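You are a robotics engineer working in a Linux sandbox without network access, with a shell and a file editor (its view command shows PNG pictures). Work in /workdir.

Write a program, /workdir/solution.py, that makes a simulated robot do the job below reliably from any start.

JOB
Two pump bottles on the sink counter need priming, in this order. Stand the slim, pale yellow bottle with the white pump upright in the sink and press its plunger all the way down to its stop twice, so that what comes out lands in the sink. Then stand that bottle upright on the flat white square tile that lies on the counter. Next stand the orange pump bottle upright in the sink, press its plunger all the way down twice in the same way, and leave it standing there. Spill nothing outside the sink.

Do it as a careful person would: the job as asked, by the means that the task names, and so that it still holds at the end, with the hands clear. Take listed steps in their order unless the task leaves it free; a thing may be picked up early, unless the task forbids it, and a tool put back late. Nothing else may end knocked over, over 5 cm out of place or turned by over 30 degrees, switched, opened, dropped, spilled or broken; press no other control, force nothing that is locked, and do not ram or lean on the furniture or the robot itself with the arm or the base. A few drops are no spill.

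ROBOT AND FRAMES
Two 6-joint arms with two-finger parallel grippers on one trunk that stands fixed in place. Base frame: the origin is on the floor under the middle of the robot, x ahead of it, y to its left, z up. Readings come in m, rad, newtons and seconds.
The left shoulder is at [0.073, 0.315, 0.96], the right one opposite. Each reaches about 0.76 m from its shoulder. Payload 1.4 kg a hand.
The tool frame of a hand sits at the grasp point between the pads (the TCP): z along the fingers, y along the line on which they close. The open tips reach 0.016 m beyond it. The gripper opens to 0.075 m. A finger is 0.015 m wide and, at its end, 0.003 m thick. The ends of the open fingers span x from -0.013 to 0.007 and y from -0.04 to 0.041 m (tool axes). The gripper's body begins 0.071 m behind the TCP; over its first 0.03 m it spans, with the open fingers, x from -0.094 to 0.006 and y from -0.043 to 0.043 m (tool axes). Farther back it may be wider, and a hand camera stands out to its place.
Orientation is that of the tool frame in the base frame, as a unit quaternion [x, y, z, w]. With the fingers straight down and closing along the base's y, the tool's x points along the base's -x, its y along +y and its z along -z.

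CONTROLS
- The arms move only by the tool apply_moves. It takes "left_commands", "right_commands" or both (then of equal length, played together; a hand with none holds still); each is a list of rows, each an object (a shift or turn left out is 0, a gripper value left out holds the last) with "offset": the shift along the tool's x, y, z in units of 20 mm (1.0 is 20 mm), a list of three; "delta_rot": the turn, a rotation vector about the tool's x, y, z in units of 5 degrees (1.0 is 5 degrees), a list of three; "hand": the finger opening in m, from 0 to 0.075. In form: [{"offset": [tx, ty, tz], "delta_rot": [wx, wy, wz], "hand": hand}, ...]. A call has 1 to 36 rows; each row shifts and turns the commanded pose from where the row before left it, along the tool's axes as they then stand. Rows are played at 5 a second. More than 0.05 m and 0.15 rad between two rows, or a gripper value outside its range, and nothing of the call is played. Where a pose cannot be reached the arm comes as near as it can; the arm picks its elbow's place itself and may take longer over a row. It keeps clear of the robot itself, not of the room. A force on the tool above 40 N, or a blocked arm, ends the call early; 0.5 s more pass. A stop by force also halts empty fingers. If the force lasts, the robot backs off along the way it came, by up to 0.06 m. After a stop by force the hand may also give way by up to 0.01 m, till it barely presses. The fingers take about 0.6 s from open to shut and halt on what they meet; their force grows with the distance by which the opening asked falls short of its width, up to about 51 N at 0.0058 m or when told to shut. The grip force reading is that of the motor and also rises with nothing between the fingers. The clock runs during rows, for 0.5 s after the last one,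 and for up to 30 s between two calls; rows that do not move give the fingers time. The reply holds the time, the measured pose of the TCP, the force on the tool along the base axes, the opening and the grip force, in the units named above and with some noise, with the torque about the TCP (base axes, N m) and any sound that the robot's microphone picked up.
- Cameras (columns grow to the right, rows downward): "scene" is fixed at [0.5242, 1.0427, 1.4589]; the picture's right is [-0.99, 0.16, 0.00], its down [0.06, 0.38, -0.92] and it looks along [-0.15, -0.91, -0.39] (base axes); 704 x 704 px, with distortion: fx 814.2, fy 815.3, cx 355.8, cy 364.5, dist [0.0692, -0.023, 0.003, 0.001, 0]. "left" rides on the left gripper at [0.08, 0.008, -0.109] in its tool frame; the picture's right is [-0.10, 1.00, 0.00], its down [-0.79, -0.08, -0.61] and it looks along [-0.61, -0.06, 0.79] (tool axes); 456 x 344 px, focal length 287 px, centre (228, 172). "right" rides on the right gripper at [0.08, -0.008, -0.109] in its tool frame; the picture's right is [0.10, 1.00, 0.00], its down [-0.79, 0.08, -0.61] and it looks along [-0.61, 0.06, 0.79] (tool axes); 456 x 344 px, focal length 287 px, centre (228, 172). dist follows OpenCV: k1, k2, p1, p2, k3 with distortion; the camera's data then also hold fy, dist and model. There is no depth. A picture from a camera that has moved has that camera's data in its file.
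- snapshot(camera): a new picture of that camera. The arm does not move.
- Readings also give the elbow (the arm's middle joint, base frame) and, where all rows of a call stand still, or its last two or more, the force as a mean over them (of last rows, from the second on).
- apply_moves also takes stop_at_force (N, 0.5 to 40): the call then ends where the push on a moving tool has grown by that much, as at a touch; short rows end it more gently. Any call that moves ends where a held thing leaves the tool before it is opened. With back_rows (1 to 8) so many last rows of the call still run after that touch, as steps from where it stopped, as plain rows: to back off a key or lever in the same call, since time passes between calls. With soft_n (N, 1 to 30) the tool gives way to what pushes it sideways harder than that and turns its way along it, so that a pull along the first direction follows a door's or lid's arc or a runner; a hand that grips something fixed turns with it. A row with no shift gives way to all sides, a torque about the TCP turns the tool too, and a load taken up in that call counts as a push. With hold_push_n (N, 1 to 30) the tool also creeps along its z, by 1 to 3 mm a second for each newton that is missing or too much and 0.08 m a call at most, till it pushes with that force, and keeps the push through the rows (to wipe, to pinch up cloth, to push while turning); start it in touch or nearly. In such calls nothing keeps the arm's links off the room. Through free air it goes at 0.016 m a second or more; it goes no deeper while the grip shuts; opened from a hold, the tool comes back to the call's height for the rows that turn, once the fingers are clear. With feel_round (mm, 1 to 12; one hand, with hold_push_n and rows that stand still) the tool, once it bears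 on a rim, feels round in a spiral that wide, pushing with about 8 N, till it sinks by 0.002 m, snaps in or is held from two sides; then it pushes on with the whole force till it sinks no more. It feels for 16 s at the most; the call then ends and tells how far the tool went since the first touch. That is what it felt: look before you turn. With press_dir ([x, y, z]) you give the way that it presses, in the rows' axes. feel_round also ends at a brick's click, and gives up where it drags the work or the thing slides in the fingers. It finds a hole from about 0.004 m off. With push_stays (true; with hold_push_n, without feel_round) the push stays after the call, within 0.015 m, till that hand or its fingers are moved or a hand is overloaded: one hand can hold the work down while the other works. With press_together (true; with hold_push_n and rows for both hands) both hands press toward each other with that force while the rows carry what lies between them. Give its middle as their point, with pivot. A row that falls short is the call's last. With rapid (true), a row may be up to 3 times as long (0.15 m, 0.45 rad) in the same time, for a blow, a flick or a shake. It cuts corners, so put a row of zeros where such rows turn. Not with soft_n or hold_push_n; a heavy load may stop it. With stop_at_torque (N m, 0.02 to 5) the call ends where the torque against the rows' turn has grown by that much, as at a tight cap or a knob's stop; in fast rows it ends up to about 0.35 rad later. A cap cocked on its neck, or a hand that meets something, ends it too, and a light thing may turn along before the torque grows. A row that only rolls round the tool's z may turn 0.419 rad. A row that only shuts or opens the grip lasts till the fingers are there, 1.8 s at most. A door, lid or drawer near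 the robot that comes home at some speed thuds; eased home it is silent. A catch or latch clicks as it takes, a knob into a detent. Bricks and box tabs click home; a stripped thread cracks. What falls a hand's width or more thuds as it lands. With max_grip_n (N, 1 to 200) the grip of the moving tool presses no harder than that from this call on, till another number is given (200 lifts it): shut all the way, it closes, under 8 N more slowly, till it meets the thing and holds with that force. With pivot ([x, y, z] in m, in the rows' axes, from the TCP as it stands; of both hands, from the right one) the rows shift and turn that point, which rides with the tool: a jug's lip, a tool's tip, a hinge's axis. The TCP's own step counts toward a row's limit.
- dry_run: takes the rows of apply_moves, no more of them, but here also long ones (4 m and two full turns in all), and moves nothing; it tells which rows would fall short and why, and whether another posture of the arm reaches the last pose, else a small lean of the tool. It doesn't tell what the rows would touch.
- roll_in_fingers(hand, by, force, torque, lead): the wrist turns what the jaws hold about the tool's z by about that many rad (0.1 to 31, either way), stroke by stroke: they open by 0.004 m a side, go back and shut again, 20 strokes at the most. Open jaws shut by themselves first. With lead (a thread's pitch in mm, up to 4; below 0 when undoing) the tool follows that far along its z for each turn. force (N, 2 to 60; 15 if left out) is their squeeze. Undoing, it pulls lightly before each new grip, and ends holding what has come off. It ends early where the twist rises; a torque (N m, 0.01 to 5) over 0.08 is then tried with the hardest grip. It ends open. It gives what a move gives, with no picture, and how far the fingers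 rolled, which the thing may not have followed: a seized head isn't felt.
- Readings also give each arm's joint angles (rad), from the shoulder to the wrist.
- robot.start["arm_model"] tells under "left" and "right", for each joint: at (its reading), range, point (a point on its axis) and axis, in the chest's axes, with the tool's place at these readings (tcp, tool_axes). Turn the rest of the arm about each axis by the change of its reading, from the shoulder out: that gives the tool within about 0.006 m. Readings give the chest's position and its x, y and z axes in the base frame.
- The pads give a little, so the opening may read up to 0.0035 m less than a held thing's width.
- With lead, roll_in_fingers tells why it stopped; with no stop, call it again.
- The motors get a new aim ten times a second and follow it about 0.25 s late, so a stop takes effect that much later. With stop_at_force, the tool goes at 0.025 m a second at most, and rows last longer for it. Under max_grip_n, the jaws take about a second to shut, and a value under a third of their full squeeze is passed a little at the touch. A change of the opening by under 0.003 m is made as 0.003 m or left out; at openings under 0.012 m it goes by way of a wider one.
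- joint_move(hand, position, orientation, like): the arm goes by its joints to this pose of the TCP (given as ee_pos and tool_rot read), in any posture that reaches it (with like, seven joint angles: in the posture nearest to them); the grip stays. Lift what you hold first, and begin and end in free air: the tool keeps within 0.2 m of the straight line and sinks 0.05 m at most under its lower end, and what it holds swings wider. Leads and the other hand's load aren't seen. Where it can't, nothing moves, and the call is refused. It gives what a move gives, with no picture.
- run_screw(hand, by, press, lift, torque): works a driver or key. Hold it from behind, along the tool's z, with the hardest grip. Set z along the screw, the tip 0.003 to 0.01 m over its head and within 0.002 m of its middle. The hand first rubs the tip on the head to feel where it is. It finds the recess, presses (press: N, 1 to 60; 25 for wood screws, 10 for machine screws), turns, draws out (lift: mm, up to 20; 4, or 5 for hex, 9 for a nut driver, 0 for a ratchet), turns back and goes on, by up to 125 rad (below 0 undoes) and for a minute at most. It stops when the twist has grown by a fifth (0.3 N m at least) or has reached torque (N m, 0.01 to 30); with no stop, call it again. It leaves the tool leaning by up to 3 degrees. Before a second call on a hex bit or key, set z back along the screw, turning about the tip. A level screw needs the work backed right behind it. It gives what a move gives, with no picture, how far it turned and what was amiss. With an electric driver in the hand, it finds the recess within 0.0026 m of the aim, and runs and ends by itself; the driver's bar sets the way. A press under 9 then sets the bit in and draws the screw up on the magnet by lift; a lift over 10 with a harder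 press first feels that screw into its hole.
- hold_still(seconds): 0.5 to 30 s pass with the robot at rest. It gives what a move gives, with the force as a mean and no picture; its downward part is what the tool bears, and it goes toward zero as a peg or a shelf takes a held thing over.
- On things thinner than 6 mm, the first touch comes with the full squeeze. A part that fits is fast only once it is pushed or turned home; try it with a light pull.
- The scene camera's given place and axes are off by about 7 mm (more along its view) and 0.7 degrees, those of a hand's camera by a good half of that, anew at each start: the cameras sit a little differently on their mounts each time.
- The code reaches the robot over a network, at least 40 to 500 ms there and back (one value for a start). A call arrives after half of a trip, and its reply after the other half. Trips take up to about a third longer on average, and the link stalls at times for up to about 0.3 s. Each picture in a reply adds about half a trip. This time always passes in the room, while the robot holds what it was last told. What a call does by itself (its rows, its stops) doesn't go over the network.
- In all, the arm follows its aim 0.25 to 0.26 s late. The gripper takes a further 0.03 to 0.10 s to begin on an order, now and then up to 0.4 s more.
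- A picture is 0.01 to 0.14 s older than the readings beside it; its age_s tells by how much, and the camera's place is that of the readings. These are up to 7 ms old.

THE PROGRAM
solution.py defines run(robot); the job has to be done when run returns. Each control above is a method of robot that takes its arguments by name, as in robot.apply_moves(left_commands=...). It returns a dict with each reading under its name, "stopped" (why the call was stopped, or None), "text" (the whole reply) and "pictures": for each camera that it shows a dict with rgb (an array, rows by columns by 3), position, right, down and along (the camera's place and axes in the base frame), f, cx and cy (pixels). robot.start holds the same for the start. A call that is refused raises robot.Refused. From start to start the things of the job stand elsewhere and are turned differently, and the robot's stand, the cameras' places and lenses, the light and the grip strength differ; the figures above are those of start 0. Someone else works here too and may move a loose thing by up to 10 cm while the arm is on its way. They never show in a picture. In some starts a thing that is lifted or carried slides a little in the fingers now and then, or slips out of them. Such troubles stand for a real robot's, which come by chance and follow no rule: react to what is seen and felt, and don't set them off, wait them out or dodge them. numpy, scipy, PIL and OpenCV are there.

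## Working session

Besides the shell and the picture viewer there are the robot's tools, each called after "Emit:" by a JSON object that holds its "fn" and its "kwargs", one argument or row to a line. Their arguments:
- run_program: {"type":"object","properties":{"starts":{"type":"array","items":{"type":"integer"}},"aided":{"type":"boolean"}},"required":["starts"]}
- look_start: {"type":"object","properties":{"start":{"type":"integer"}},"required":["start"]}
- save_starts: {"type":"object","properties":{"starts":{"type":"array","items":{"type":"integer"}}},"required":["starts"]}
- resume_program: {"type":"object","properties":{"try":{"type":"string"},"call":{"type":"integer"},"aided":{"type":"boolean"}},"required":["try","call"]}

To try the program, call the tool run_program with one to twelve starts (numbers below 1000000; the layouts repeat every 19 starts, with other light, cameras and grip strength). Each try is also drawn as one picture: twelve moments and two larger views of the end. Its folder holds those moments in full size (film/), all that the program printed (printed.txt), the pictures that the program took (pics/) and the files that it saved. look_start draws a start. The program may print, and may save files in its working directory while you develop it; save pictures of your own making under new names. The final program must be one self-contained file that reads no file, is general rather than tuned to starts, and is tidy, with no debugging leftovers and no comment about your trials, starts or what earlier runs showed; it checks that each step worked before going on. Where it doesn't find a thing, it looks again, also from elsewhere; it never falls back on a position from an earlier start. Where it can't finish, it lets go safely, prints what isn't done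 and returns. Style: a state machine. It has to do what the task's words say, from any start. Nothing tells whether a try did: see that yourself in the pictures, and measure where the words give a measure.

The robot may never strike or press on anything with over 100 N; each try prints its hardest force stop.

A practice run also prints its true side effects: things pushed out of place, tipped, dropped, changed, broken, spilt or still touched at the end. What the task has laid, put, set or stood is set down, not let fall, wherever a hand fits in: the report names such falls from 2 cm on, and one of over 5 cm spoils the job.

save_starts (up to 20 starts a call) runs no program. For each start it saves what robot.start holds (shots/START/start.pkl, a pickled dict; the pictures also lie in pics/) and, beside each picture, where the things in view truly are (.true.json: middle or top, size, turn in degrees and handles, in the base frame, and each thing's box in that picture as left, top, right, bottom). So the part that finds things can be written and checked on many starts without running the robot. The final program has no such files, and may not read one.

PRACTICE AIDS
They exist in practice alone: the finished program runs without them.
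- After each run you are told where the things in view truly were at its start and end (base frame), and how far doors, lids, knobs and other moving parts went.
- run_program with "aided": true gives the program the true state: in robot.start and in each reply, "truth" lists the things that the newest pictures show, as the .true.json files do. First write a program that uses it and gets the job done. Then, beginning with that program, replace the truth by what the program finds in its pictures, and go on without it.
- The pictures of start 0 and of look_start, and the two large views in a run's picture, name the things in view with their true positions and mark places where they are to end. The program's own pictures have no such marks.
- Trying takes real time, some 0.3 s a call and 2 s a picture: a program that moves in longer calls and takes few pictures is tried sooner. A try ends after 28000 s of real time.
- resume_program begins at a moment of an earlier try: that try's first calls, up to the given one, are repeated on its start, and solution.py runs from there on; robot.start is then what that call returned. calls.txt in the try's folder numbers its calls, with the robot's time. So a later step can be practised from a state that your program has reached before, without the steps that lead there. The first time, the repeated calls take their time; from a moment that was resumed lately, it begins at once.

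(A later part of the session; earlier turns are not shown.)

Emit:
{"fn": "run_program", "kwargs": {
  "starts": [7000,7001,7002,7003,7004,7005,7006,7007,7008,7009],
  "aided": false
}}

```text
start 7000: the program ran to its end; ended at 274 s after 204 calls; force stops 0; side effects: none; picture: runs/020_start7000/film.png
truly, at the start (base frame, m): cleanser bottle middle [0.451, 0.228, 0.966], turned -152.0 degrees; cleanser bottle pump middle [0.45, 0.23, 1.079], slid to -0.0 (shut 0.0, open 0.013); white swatch tile middle [0.452, -0.391, 0.884], turned -32.0 degrees; shower oil bottle middle [0.453, -0.152, 0.969], turned -34.0 degrees; shower oil bottle pump middle [0.452, -0.154, 1.084], slid to -0.0 (shut 0.0, open 0.013); nail brush middle [0.51, 0.439, 0.893], turned -75.0 degrees; measuring beaker middle [0.61, -0.301, 0.935], turned -90.0 degrees; soap drawer middle [0.558, 0.485, 0.747], slid to 0.0 (shut 0.0, open 0.366); dental drawer middle [0.558, -0.51, 0.747], slid to 0.0 (shut 0.0, open 0.366); thermometer stand middle [0.59, 0.519, 0.925], turned -90.0 degrees; bath thermometer middle [0.59, 0.519, 0.98], turned -90.0 degrees; white electric toothbrush key middle [0.636, -0.54, 0.98], slid to -0.0 (shut 0.0, open 0.002); white electric toothbrush middle [0.65, -0.54, 0.994], turned -90.0 degrees
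truly, at the end (base frame, m): cleanser bottle middle [0.456, -0.386, 0.974], turned 146.0 degrees; cleanser bottle pump middle [0.457, -0.384, 1.087], slid to -0.0 (shut 0.0, open 0.013); white swatch tile middle [0.452, -0.391, 0.884], turned -33.0 degrees; shower oil bottle middle [0.544, -0.138, 0.813], turned -36.0 degrees; shower oil bottle pump middle [0.543, -0.139, 0.928], slid to -0.0 (shut 0.0, open 0.013); nail brush middle [0.51, 0.439, 0.893], turned -75.0 degrees; measuring beaker middle [0.61, -0.301, 0.935], turned -90.0 degrees; bath thermometer middle [0.59, 0.519, 0.98], turned -90.0 degrees; thermometer stand middle [0.59, 0.519, 0.925], turned -90.0 degrees
truly, parts that move: cleanser bottle pump slides from 0 (shut) to 13 (open) mm: -0 at the start, -0 to 13 on the way, -0 at the end; shower oil bottle pump slides from 0 (shut) to 13 (open) mm: -0 at the start, -0 to 13 on the way, -0 at the end; soap drawer slides from 0 (shut) to 366 (open) mm: 0 at the start, 0 to 0 on the way, 0 at the end; dental drawer slides from 0 (shut) to 366 (open) mm: 0 at the start, 0 to 0 on the way, 0 at the end; white electric toothbrush key slides from 0 (shut) to 2 (open) mm: -0 at the start, -0 to -0 on the way, -0 at the end; bath thermometer key slides from 0 (shut) to 3 (open) mm: -0 at the start, -0 to -0 on the way, -0 at the end; sensor soap dispenser switch turns from 0 (shut) to 56 (open) degrees: -0 at the start, -0 to -0 on the way, -0 at the end; swan neck tap heat knob turns from 0 (shut) to 90 (open) degrees: 0 at the start, 0 to 0 on the way, 0 at the end

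start 7001: the program ran to its end; ended at 340 s after 239 calls; force stops 0; side effects: none; picture: runs/020_start7001/film.png
truly, at the start (base frame, m): cleanser bottle middle [0.549, 0.276, 0.966], turned 141.0 degrees; cleanser bottle pump middle [0.55, 0.277, 1.079], slid to -0.0 (shut 0.0, open 0.013); white swatch tile middle [0.51, -0.453, 0.884], turned -95.0 degrees; shower oil bottle middle [0.428, -0.161, 0.969], turned 46.0 degrees; shower oil bottle pump middle [0.429, -0.162, 1.084], slid to -0.0 (shut 0.0, open 0.013); nail brush middle [0.465, 0.4, 0.893], turned -75.0 degrees; measuring beaker middle [0.565, -0.34, 0.935], turned -90.0 degrees; thermometer stand middle [0.545, 0.48, 0.925], turned -90.0 degrees; bath thermometer key middle [0.533, 0.48, 1.027], slid to -0.0 (shut 0.0, open 0.003); bath thermometer middle [0.545, 0.48, 0.98], turned -90.0 degrees; soap drawer middle [0.558, 0.485, 0.747], slid to 0.0 (shut 0.0, open 0.366); dental drawer middle [0.558, -0.51, 0.747], slid to 0.0 (shut 0.0, open 0.366); toothbrush middle [0.48, -0.63, 0.889], turned 0.0 degrees; white electric toothbrush middle [0.65, -0.54, 0.994], turned -90.0 degrees
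truly, at the end (base frame, m): cleanser bottle middle [0.507, -0.465, 0.974], turned 55.0 degrees; cleanser bottle pump middle [0.508, -0.466, 1.087], slid to -0.0 (shut 0.0, open 0.013); white swatch tile middle [0.51, -0.453, 0.884], turned -95.0 degrees; shower oil bottle middle [0.544, -0.145, 0.813], turned 47.0 degrees; shower oil bottle pump middle [0.545, -0.146, 0.928], slid to -0.0 (shut 0.0, open 0.013); nail brush middle [0.465, 0.4, 0.893], turned -75.0 degrees; bath thermometer key middle [0.533, 0.48, 1.027], slid to -0.0 (shut 0.0, open 0.003); bath thermometer middle [0.545, 0.48, 0.98], turned -90.0 degrees; measuring beaker middle [0.565, -0.34, 0.935], turned -90.0 degrees; thermometer stand middle [0.545, 0.48, 0.925], turned -90.0 degrees
truly, parts that move: cleanser bottle pump slides from 0 (shut) to 13 (open) mm: -0 at the start, -0 to 13 on the way, -0 at the end; shower oil bottle pump slides from 0 (shut) to 13 (open) mm: -0 at the start, -0 to 13 on the way, -0 at the end; bath thermometer key slides from 0 (shut) to 3 (open) mm: -0 at the start, -0 to -0 on the way, -0 at the end; soap drawer slides from 0 (shut) to 366 (open) mm: 0 at the start, 0 to 0 on the way, 0 at the end; dental drawer slides from 0 (shut) to 366 (open) mm: 0 at the start, 0 to 0 on the way, 0 at the end; sensor soap dispenser switch turns from 0 (shut) to 56 (open) degrees: -0 at the start, -0 to -0 on the way, -0 at the end; swan neck tap heat knob turns from 0 (shut) to 90 (open) degrees: 0 at the start, 0 to 0 on the way, 0 at the end; swan neck tap lever turns from 0 (shut) to 60 (open) degrees: 0 at the start, 0 to 0 on the way, 0 at the end
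PICK: the pale yellow bottle slid in the fingers

start 7002: the program ran to its end; ended at 334 s after 205 calls; force stops 0; side effects: none; picture: runs/020_start7002/film.png
truly, at the start (base frame, m): cleanser bottle middle [0.49, 0.306, 0.966], turned 99.0 degrees; cleanser bottle pump middle [0.492, 0.306, 1.079], slid to -0.0 (shut 0.0, open 0.013); white swatch tile middle [0.489, -0.307, 0.884], turned 94.0 degrees; shower oil bottle middle [0.485, -0.181, 0.969], turned -135.0 degrees; shower oil bottle pump middle [0.484, -0.18, 1.084], slid to -0.0 (shut 0.0, open 0.013); measuring beaker middle [0.62, -0.34, 0.935], turned -90.0 degrees; dental drawer middle [0.608, -0.51, 0.747], slid to 0.0 (shut 0.0, open 0.366); toothbrush middle [0.53, -0.63, 0.889], turned 0.0 degrees; bath thermometer key middle [0.588, 0.48, 1.027], slid to -0.0 (shut 0.0, open 0.003); bath thermometer middle [0.6, 0.48, 0.98], turned -90.0 degrees; soap drawer middle [0.608, 0.485, 0.747], slid to 0.0 (shut 0.0, open 0.366); white electric toothbrush middle [0.7, -0.54, 0.994], turned -90.0 degrees
truly, at the end (base frame, m): cleanser bottle middle [0.482, -0.305, 0.974], turned 42.0 degrees; cleanser bottle pump middle [0.483, -0.307, 1.087], slid to -0.0 (shut 0.0, open 0.013); white swatch tile middle [0.489, -0.307, 0.884], turned 94.0 degrees; shower oil bottle middle [0.588, -0.144, 0.813], turned -129.0 degrees; shower oil bottle pump middle [0.586, -0.143, 0.928], slid to -0.0 (shut 0.0, open 0.013); nail brush middle [0.52, 0.4, 0.893], turned -75.0 degrees; bath thermometer key middle [0.588, 0.48, 1.027], slid to -0.0 (shut 0.0, open 0.003); bath thermometer middle [0.6, 0.48, 0.98], turned -90.0 degrees; measuring beaker middle [0.62, -0.34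, 0.935], turned -90.0 degrees; thermometer stand middle [0.6, 0.48, 0.925], turned -90.0 degrees
truly, parts that move: cleanser bottle pump slides from 0 (shut) to 13 (open) mm: -0 at the start, -0 to 13 on the way, -0 at the end; shower oil bottle pump slides from 0 (shut) to 13 (open) mm: -0 at the start, -0 to 13 on the way, -0 at the end; dental drawer slides from 0 (shut) to 366 (open) mm: 0 at the start, 0 to 0 on the way, 0 at the end; bath thermometer key slides from 0 (shut) to 3 (open) mm: -0 at the start, -0 to -0 on the way, -0 at the end; soap drawer slides from 0 (shut) to 366 (open) mm: 0 at the start, 0 to 0 on the way, 0 at the end; sensor soap dispenser switch turns from 0 (shut) to 56 (open) degrees: -0 at the start, -0 to -0 on the way, -0 at the end; swan neck tap heat knob turns from 0 (shut) to 90 (open) degrees: 0 at the start, 0 to 0 on the way, 0 at the end; swan neck tap lever turns from 0 (shut) to 60 (open) degrees: 0 at the start, 0 to 0 on the way, 0 at the end

start 7003: the program ran to its end; ended at 332 s after 238 calls; force stops 0; side effects: none; picture: runs/020_start7003/film.png
truly, at the start (base frame, m): cleanser bottle middle [0.597, 0.368, 0.966], turned -134.0 degrees; cleanser bottle pump middle [0.596, 0.369, 1.079], slid to -0.0 (shut 0.0, open 0.013); white swatch tile middle [0.442, -0.312, 0.884], turned -97.0 degrees; shower oil bottle middle [0.411, -0.081, 0.969], turned -97.0 degrees; shower oil bottle pump middle [0.409, -0.081, 1.084], slid to -0.0 (shut 0.0, open 0.013); nail brush middle [0.51, 0.466, 0.893], turned -75.0 degrees; measuring beaker middle [0.61, -0.274, 0.935], turned -90.0 degrees; soap drawer middle [0.558, 0.485, 0.747], slid to 0.0 (shut 0.0, open 0.366); dental drawer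 middle [0.558, -0.51, 0.747], slid to 0.0 (shut 0.0, open 0.366); toothbrush middle [0.48, -0.63, 0.889], turned 0.0 degrees; bath thermometer key middle [0.578, 0.546, 1.027], slid to -0.0 (shut 0.0, open 0.003); bath thermometer middle [0.59, 0.546, 0.98], turned -90.0 degrees; white electric toothbrush middle [0.65, -0.54, 0.994], turned -90.0 degrees
truly, at the end (base frame, m): cleanser bottle middle [0.437, -0.311, 0.974], turned 150.0 degrees; cleanser bottle pump middle [0.438, -0.309, 1.087], slid to -0.0 (shut 0.0, open 0.013); white swatch tile middle [0.442, -0.312, 0.884], turned -97.0 degrees; shower oil bottle middle [0.544, -0.142, 0.813], turned -111.0 degrees; shower oil bottle pump middle [0.542, -0.141, 0.928], slid to -0.0 (shut 0.0, open 0.013); nail brush middle [0.51, 0.466, 0.893], turned -75.0 degrees; measuring beaker middle [0.61, -0.274, 0.935], turned -90.0 degrees; bath thermometer key middle [0.578, 0.546, 1.027], slid to -0.0 (shut 0.0, open 0.003); bath thermometer middle [0.59, 0.546, 0.98], turned -90.0 degrees
truly, parts that move: cleanser bottle pump slides from 0 (shut) to 13 (open) mm: -0 at the start, -0 to 13 on the way, -0 at the end; shower oil bottle pump slides from 0 (shut) to 13 (open) mm: -0 at the start, -0 to 13 on the way, -0 at the end; soap drawer slides from 0 (shut) to 366 (open) mm: 0 at the start, 0 to 0 on the way, 0 at the end; dental drawer slides from 0 (shut) to 366 (open) mm: 0 at the start, 0 to 0 on the way, 0 at the end; bath thermometer key slides from 0 (shut) to 3 (open) mm: -0 at the start, -0 to -0 on the way, -0 at the end; sensor soap dispenser switch turns from 0 (shut) to 56 (open) degrees: -0 at the start, -0 to -0 on the way, -0 at the end; wax warmer heat dial turns from 0 (shut) to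 180 (open) degrees: 0 at the start, 0 to 0 on the way, 0 at the end; wax warmer lid turns from 0 (shut) to 100 (open) degrees: -0 at the start, -0 to -0 on the way, -0 at the end

start 7004: the program ran to its end; ended at 298 s after 212 calls; force stops 0; side effects: none; picture: runs/020_start7004/film.png
truly, at the start (base frame, m): cleanser bottle middle [0.471, 0.457, 0.966], turned 23.0 degrees; cleanser bottle pump middle [0.472, 0.455, 1.079], slid to -0.0 (shut 0.0, open 0.013); white swatch tile middle [0.557, -0.348, 0.884], turned -174.0 degrees; shower oil bottle middle [0.55, -0.212, 0.969], turned -3.0 degrees; shower oil bottle pump middle [0.55, -0.214, 1.084], slid to -0.0 (shut 0.0, open 0.013); nail brush middle [0.56, 0.501, 0.893], turned -75.0 degrees; measuring beaker middle [0.66, -0.239, 0.935], turned -90.0 degrees; dental drawer middle [0.608, -0.46, 0.747], slid to 0.0 (shut 0.0, open 0.366); toothbrush middle [0.53, -0.58, 0.889], turned 0.0 degrees; soap drawer middle [0.608, 0.535, 0.747], slid to 0.0 (shut 0.0, open 0.366); thermometer stand middle [0.64, 0.581, 0.925], turned -90.0 degrees; bath thermometer key middle [0.628, 0.581, 1.027], slid to -0.0 (shut 0.0, open 0.003); bath thermometer middle [0.64, 0.581, 0.98], turned -90.0 degrees; white electric toothbrush middle [0.7, -0.49, 0.994], turned -90.0 degrees
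truly, at the end (base frame, m): cleanser bottle middle [0.551, -0.353, 0.974], turned -78.0 degrees; cleanser bottle pump middle [0.55, -0.353, 1.087], slid to -0.0 (shut 0.0, open 0.013); white swatch tile middle [0.557, -0.348, 0.884], turned -174.0 degrees; shower oil bottle middle [0.591, -0.101, 0.813], turned 4.0 degrees; shower oil bottle pump middle [0.591, -0.103, 0.928], slid to -0.0 (shut 0.0, open 0.013); nail brush middle [0.56, 0.501, 0.893], turned -75.0 degrees; measuring beaker middle [0.66, -0.239, 0.935], turned -90.0 degrees
truly, parts that move: cleanser bottle pump slides from 0 (shut) to 13 (open) mm: -0 at the start, -0 to 13 on the way, -0 at the end; shower oil bottle pump slides from 0 (shut) to 13 (open) mm: -0 at the start, -0 to 13 on the way, -0 at the end; dental drawer slides from 0 (shut) to 366 (open) mm: 0 at the start, 0 to 0 on the way, 0 at the end; soap drawer slides from 0 (shut) to 366 (open) mm: 0 at the start, 0 to 0 on the way, 0 at the end; bath thermometer key slides from 0 (shut) to 3 (open) mm: -0 at the start, -0 to -0 on the way, -0 at the end; sensor soap dispenser switch turns from 0 (shut) to 56 (open) degrees: -0 at the start, -0 to -0 on the way, -0 at the end; wax warmer heat dial turns from 0 (shut) to 180 (open) degrees: 0 at the start, 0 to 0 on the way, 0 at the end; wax warmer lid turns from 0 (shut) to 100 (open) degrees: -0 at the start, -0 to -0 on the way, -0 at the end

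start 7005: the program ran to its end; ended at 332 s after 211 calls; force stops 0; side effects: none; picture: runs/020_start7005/film.png
truly, at the start (base frame, m): cleanser bottle middle [0.646, 0.312, 0.966], turned -145.0 degrees; care sink top [0.695, 0.04, 0.724], turned -90.0 degrees; cleanser bottle pump middle [0.645, 0.313, 1.079], slid to -0.0 (shut 0.0, open 0.013); white swatch tile middle [0.535, -0.408, 0.884], turned -10.0 degrees; shower oil bottle middle [0.466, -0.238, 0.969], turned -84.0 degrees; shower oil bottle pump middle [0.464, -0.238, 1.084], slid to -0.0 (shut 0.0, open 0.013); nail brush middle [0.542, 0.45, 0.893], turned -75.0 degrees; measuring beaker middle [0.642, -0.29, 0.935], turned -90.0 degrees; soap drawer middle [0.608, 0.535, 0.747], slid to 0.0 (shut 0.0, open 0.366); toothbrush middle [0.53, -0.58, 0.889], turned 0.0 degrees; dental drawer middle [0.608, -0.46, 0.747], slid to 0.0 (shut 0.0, open 0.366); sensor soap dispenser middle [0.786, 0.41, 0.977], turned -90.0 degrees; white electric toothbrush middle [0.7, -0.49, 0.994], turned -90.0 degrees
truly, at the end (base frame, m): cleanser bottle middle [0.537, -0.407, 0.974], turned 148.0 degrees; care sink top [0.695, 0.04, 0.724], turned -90.0 degrees; cleanser bottle pump middle [0.538, -0.406, 1.087], slid to -0.0 (shut 0.0, open 0.013); white swatch tile middle [0.535, -0.408, 0.884], turned -10.0 degrees; shower oil bottle middle [0.596, -0.094, 0.813], turned -72.0 degrees; shower oil bottle pump middle [0.594, -0.095, 0.928], slid to -0.0 (shut 0.0, open 0.013); nail brush middle [0.542, 0.45, 0.893], turned -75.0 degrees; bath thermometer middle [0.622, 0.53, 0.98], turned -90.0 degrees; measuring beaker middle [0.642, -0.29, 0.935], turned -90.0 degrees
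truly, parts that move: cleanser bottle pump slides from 0 (shut) to 13 (open) mm: -0 at the start, -0 to 13 on the way, -0 at the end; shower oil bottle pump slides from 0 (shut) to 13 (open) mm: -0 at the start, -0 to 13 on the way, -0 at the end; soap drawer slides from 0 (shut) to 366 (open) mm: 0 at the start, 0 to 0 on the way, 0 at the end; dental drawer slides from 0 (shut) to 366 (open) mm: 0 at the start, 0 to 0 on the way, 0 at the end; bath thermometer key slides from 0 (shut) to 3 (open) mm: -0 at the start, -0 to -0 on the way, -0 at the end; swan neck tap heat knob turns from 0 (shut) to 90 (open) degrees: 0 at the start, 0 to 0 on the way, 0 at the end; swan neck tap lever turns from 0 (shut) to 60 (open) degrees: 0 at the start, 0 to 0 on the way, 0 at the end; sensor soap dispenser switch turns from 0 (shut) to 56 (open) degrees: -0 at the start, -0 to -0 on the way, -0 at the end

start 7006: the program ran to its end; ended at 378 s after 227 calls; force stops 0; side effects: none; picture: runs/020_start7006/film.png
truly, at the start (base frame, m): cleanser bottle middle [0.515, 0.312, 0.966], turned -180.0 degrees; care sink top [0.695, 0.14, 0.724], turned -90.0 degrees; cleanser bottle pump middle [0.515, 0.314, 1.079], slid to -0.0 (shut 0.0, open 0.013); white swatch tile middle [0.497, -0.322, 0.884], turned 67.0 degrees; shower oil bottle middle [0.486, -0.083, 0.969], turned -67.0 degrees; shower oil bottle pump middle [0.484, -0.084, 1.084], slid to -0.0 (shut 0.0, open 0.013); toothbrush middle [0.53, -0.48, 0.889], turned 0.0 degrees; measuring beaker middle [0.628, -0.19, 0.935], turned -90.0 degrees; dental drawer middle [0.608, -0.36, 0.747], slid to 0.0 (shut 0.0, open 0.366); white electric toothbrush middle [0.7, -0.39, 0.994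], turned -90.0 degrees; rolled face cloth middle [0.558, -0.63, 0.899]; toothbrush charger middle [0.82, -0.39, 0.902], turned -90.0 degrees
truly, at the end (base frame, m): cleanser bottle middle [0.491, -0.317, 0.974], turned 107.0 degrees; care sink top [0.695, 0.14, 0.724], turned -90.0 degrees; cleanser bottle pump middle [0.492, -0.316, 1.087], slid to -0.0 (shut 0.0, open 0.013); white swatch tile middle [0.497, -0.322, 0.884], turned 67.0 degrees; shower oil bottle middle [0.586, -0.003, 0.813], turned -64.0 degrees; shower oil bottle pump middle [0.584, -0.004, 0.928], slid to -0.0 (shut 0.0, open 0.013); nail brush middle [0.528, 0.55, 0.893], turned -75.0 degrees; measuring beaker middle [0.628, -0.19, 0.935], turned -90.0 degrees
truly, parts that move: cleanser bottle pump slides from 0 (shut) to 13 (open) mm: -0 at the start, -0 to 13 on the way, -0 at the end; shower oil bottle pump slides from 0 (shut) to 13 (open) mm: -0 at the start, -0 to 13 on the way, -0 at the end; dental drawer slides from 0 (shut) to 366 (open) mm: 0 at the start, 0 to 0 on the way, 0 at the end; bath thermometer key slides from 0 (shut) to 3 (open) mm: -0 at the start, -0 to -0 on the way, -0 at the end; swan neck tap heat knob turns from 0 (shut) to 90 (open) degrees: 0 at the start, 0 to 0 on the way, 0 at the end; sensor soap dispenser switch turns from 0 (shut) to 56 (open) degrees: -0 at the start, -0 to -0 on the way, -0 at the end; swan neck tap lever turns from 0 (shut) to 60 (open) degrees: 0 at the start, 0 to 0 on the way, 0 at the end; soap drawer slides from 0 (shut) to 366 (open) mm: 0 at the start, 0 to 0 on the way, 0 at the end

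start 7007: the program ran to its end; ended at 282 s after 214 calls; force stops 0; side effects: none; picture: runs/020_start7007/film.png
truly, at the start (base frame, m): cleanser bottle middle [0.444, 0.497, 0.966], turned -114.0 degrees; cleanser bottle pump middle [0.442, 0.498, 1.079], slid to -0.0 (shut 0.0, open 0.013); white swatch tile middle [0.46, -0.288, 0.884], turned 168.0 degrees; shower oil bottle middle [0.443, -0.082, 0.969], turned -32.0 degrees; shower oil bottle pump middle [0.442, -0.084, 1.084], slid to -0.0 (shut 0.0, open 0.013); soap drawer middle [0.558, 0.535, 0.747], slid to 0.0 (shut 0.0, open 0.366); measuring beaker middle [0.61, -0.228, 0.935], turned -90.0 degrees; dental drawer middle [0.558, -0.46, 0.747], slid to 0.0 (shut 0.0, open 0.366); toothbrush middle [0.48, -0.58, 0.889], turned 0.0 degrees; bath thermometer key middle [0.578, 0.592, 1.027], slid to -0.0 (shut 0.0, open 0.003); bath thermometer middle [0.59, 0.592, 0.98], turned -90.0 degrees; white electric toothbrush middle [0.65, -0.49, 0.994], turned -90.0 degrees
truly, at the end (base frame, m): cleanser bottle middle [0.461, -0.278, 0.975], turned -177.0 degrees; cleanser bottle pump middle [0.46, -0.276, 1.087], slid to -0.0 (shut 0.0, open 0.013); white swatch tile middle [0.46, -0.288, 0.884], turned 168.0 degrees; shower oil bottle middle [0.549, -0.096, 0.813], turned -39.0 degrees; shower oil bottle pump middle [0.548, -0.098, 0.928], slid to -0.0 (shut 0.0, open 0.013); nail brush middle [0.51, 0.512, 0.893], turned -75.0 degrees; measuring beaker middle [0.61, -0.228, 0.935], turned -90.0 degrees; bath thermometer key middle [0.578, 0.592, 1.027], slid to -0.0 (shut 0.0, open 0.003)
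truly, parts that move: cleanser bottle pump slides from 0 (shut) to 13 (open) mm: -0 at the start, -0 to 13 on the way, -0 at the end; shower oil bottle pump slides from 0 (shut) to 13 (open) mm: -0 at the start, -0 to 13 on the way, -0 at the end; soap drawer slides from 0 (shut) to 366 (open) mm: 0 at the start, 0 to 0 on the way, 0 at the end; dental drawer slides from 0 (shut) to 366 (open) mm: 0 at the start, 0 to 0 on the way, 0 at the end; bath thermometer key slides from 0 (shut) to 3 (open) mm: -0 at the start, -0 to -0 on the way, -0 at the end; wax warmer heat dial turns from 0 (shut) to 180 (open) degrees: 0 at the start, 0 to 0 on the way, 0 at the end; wax warmer lid turns from 0 (shut) to 100 (open) degrees: -0 at the start, -0 to -0 on the way, -0 at the end; sensor soap dispenser switch turns from 0 (shut) to 56 (open) degrees: -0 at the start, -0 to -0 on the way, -0 at the end

start 7008: the program ran to its end; ended at 294 s after 209 calls; force stops 0; side effects: none; picture: runs/020_start7008/film.png
truly, at the start (base frame, m): cleanser bottle middle [0.465, 0.186, 0.966], turned -91.0 degrees; care sink top [0.645, -0.06, 0.724], turned -90.0 degrees; cleanser bottle pump middle [0.463, 0.186, 1.079], slid to -0.0 (shut 0.0, open 0.013); white swatch tile middle [0.491, -0.496, 0.884], turned -128.0 degrees; shower oil bottle middle [0.421, -0.215, 0.969], turned 40.0 degrees; shower oil bottle pump middle [0.422, -0.217, 1.084], slid to -0.0 (shut 0.0, open 0.013); measuring beaker middle [0.61, -0.34, 0.935], turned -90.0 degrees; soap drawer middle [0.558, 0.435, 0.747], slid to 0.0 (shut 0.0, open 0.366); dental drawer middle [0.558, -0.56, 0.747], slid to 0.0 (shut 0.0, open 0.366); toothbrush middle [0.48, -0.68, 0.889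], turned 0.0 degrees
truly, at the end (base frame, m): cleanser bottle middle [0.492, -0.497, 0.975], turned -161.0 degrees; care sink top [0.645, -0.06, 0.724], turned -90.0 degrees; cleanser bottle pump middle [0.492, -0.495, 1.087], slid to -0.0 (shut 0.0, open 0.013); white swatch tile middle [0.491, -0.496, 0.884], turned -128.0 degrees; shower oil bottle middle [0.543, -0.195, 0.813], turned 40.0 degrees; shower oil bottle pump middle [0.545, -0.196, 0.928], slid to -0.0 (shut 0.0, open 0.013); nail brush middle [0.51, 0.4, 0.893], turned -75.0 degrees; measuring beaker middle [0.61, -0.34, 0.935], turned -90.0 degrees
truly, parts that move: cleanser bottle pump slides from 0 (shut) to 13 (open) mm: -0 at the start, -0 to 13 on the way, -0 at the end; shower oil bottle pump slides from 0 (shut) to 13 (open) mm: -0 at the start, -0 to 13 on the way, -0 at the end; soap drawer slides from 0 (shut) to 366 (open) mm: 0 at the start, 0 to 0 on the way, 0 at the end; dental drawer slides from 0 (shut) to 366 (open) mm: 0 at the start, 0 to 0 on the way, 0 at the end; bath thermometer key slides from 0 (shut) to 3 (open) mm: -0 at the start, -0 to -0 on the way, -0 at the end; sensor soap dispenser switch turns from 0 (shut) to 56 (open) degrees: -0 at the start, -0 to -0 on the way, -0 at the end; swan neck tap heat knob turns from 0 (shut) to 90 (open) degrees: 0 at the start, 0 to 0 on the way, 0 at the end; swan neck tap lever turns from 0 (shut) to 60 (open) degrees: 0 at the start, 0 to 0 on the way, 0 at the end

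start 7009: the program ran to its end; ended at 311 s after 199 calls; force stops 0; side effects: none; picture: runs/020_start7009/film.png
truly, at the start (base frame, m): cleanser bottle middle [0.447, 0.132, 0.966], turned 95.0 degrees; cleanser bottle pump middle [0.449, 0.132, 1.079], slid to -0.0 (shut 0.0, open 0.013); white swatch tile middle [0.54, -0.437, 0.884], turned 13.0 degrees; shower oil bottle middle [0.442, -0.176, 0.969], turned -108.0 degrees; shower oil bottle pump middle [0.44, -0.175, 1.084], slid to -0.0 (shut 0.0, open 0.013); nail brush middle [0.51, 0.428, 0.893], turned -75.0 degrees; measuring beaker middle [0.61, -0.312, 0.935], turned -90.0 degrees; soap drawer middle [0.558, 0.485, 0.747], slid to 0.0 (shut 0.0, open 0.366); dental drawer middle [0.558, -0.51, 0.747], slid to 0.0 (shut 0.0, open 0.366); toothbrush middle [0.48, -0.63, 0.889], turned 0.0 degrees; bath thermometer middle [0.59, 0.508, 0.98], turned -90.0 degrees; white electric toothbrush middle [0.65, -0.54, 0.994], turned -90.0 degrees
truly, at the end (base frame, m): cleanser bottle middle [0.543, -0.427, 0.974], turned 36.0 degrees; cleanser bottle pump middle [0.544, -0.429, 1.087], slid to -0.0 (shut 0.0, open 0.013); white swatch tile middle [0.54, -0.437, 0.884], turned 13.0 degrees; shower oil bottle middle [0.543, -0.151, 0.813], turned -108.0 degrees; shower oil bottle pump middle [0.541, -0.15, 0.928], slid to -0.0 (shut 0.0, open 0.013); nail brush middle [0.51, 0.428, 0.893], turned -75.0 degrees; bath thermometer middle [0.59, 0.508, 0.98], turned -90.0 degrees; measuring beaker middle [0.61, -0.312, 0.935], turned -90.0 degrees; thermometer stand middle [0.59, 0.508, 0.925], turned -90.0 degrees
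truly, parts that move: cleanser bottle pump slides from 0 (shut) to 13 (open) mm: -0 at the start, -0 to 13 on the way, -0 at the end; shower oil bottle pump slides from 0 (shut) to 13 (open) mm: -0 at the start, -0 to 13 on the way, -0 at the end; soap drawer slides from 0 (shut) to 366 (open) mm: 0 at the start, 0 to 0 on the way, 0 at the end; dental drawer slides from 0 (shut) to 366 (open) mm: 0 at the start, 0 to 0 on the way, 0 at the end; bath thermometer key slides from 0 (shut) to 3 (open) mm: -0 at the start, -0 to -0 on the way, -0 at the end; swan neck tap heat knob turns from 0 (shut) to 90 (open) degrees: 0 at the start, 0 to 0 on the way, 0 at the end; swan neck tap lever turns from 0 (shut) to 60 (open) degrees: 0 at the start, 0 to 0 on the way, 0 at the end; sensor soap dispenser switch turns from 0 (shut) to 56 (open) degrees: -0 at the start, -0 to -0 on the way, -0 at the end
```

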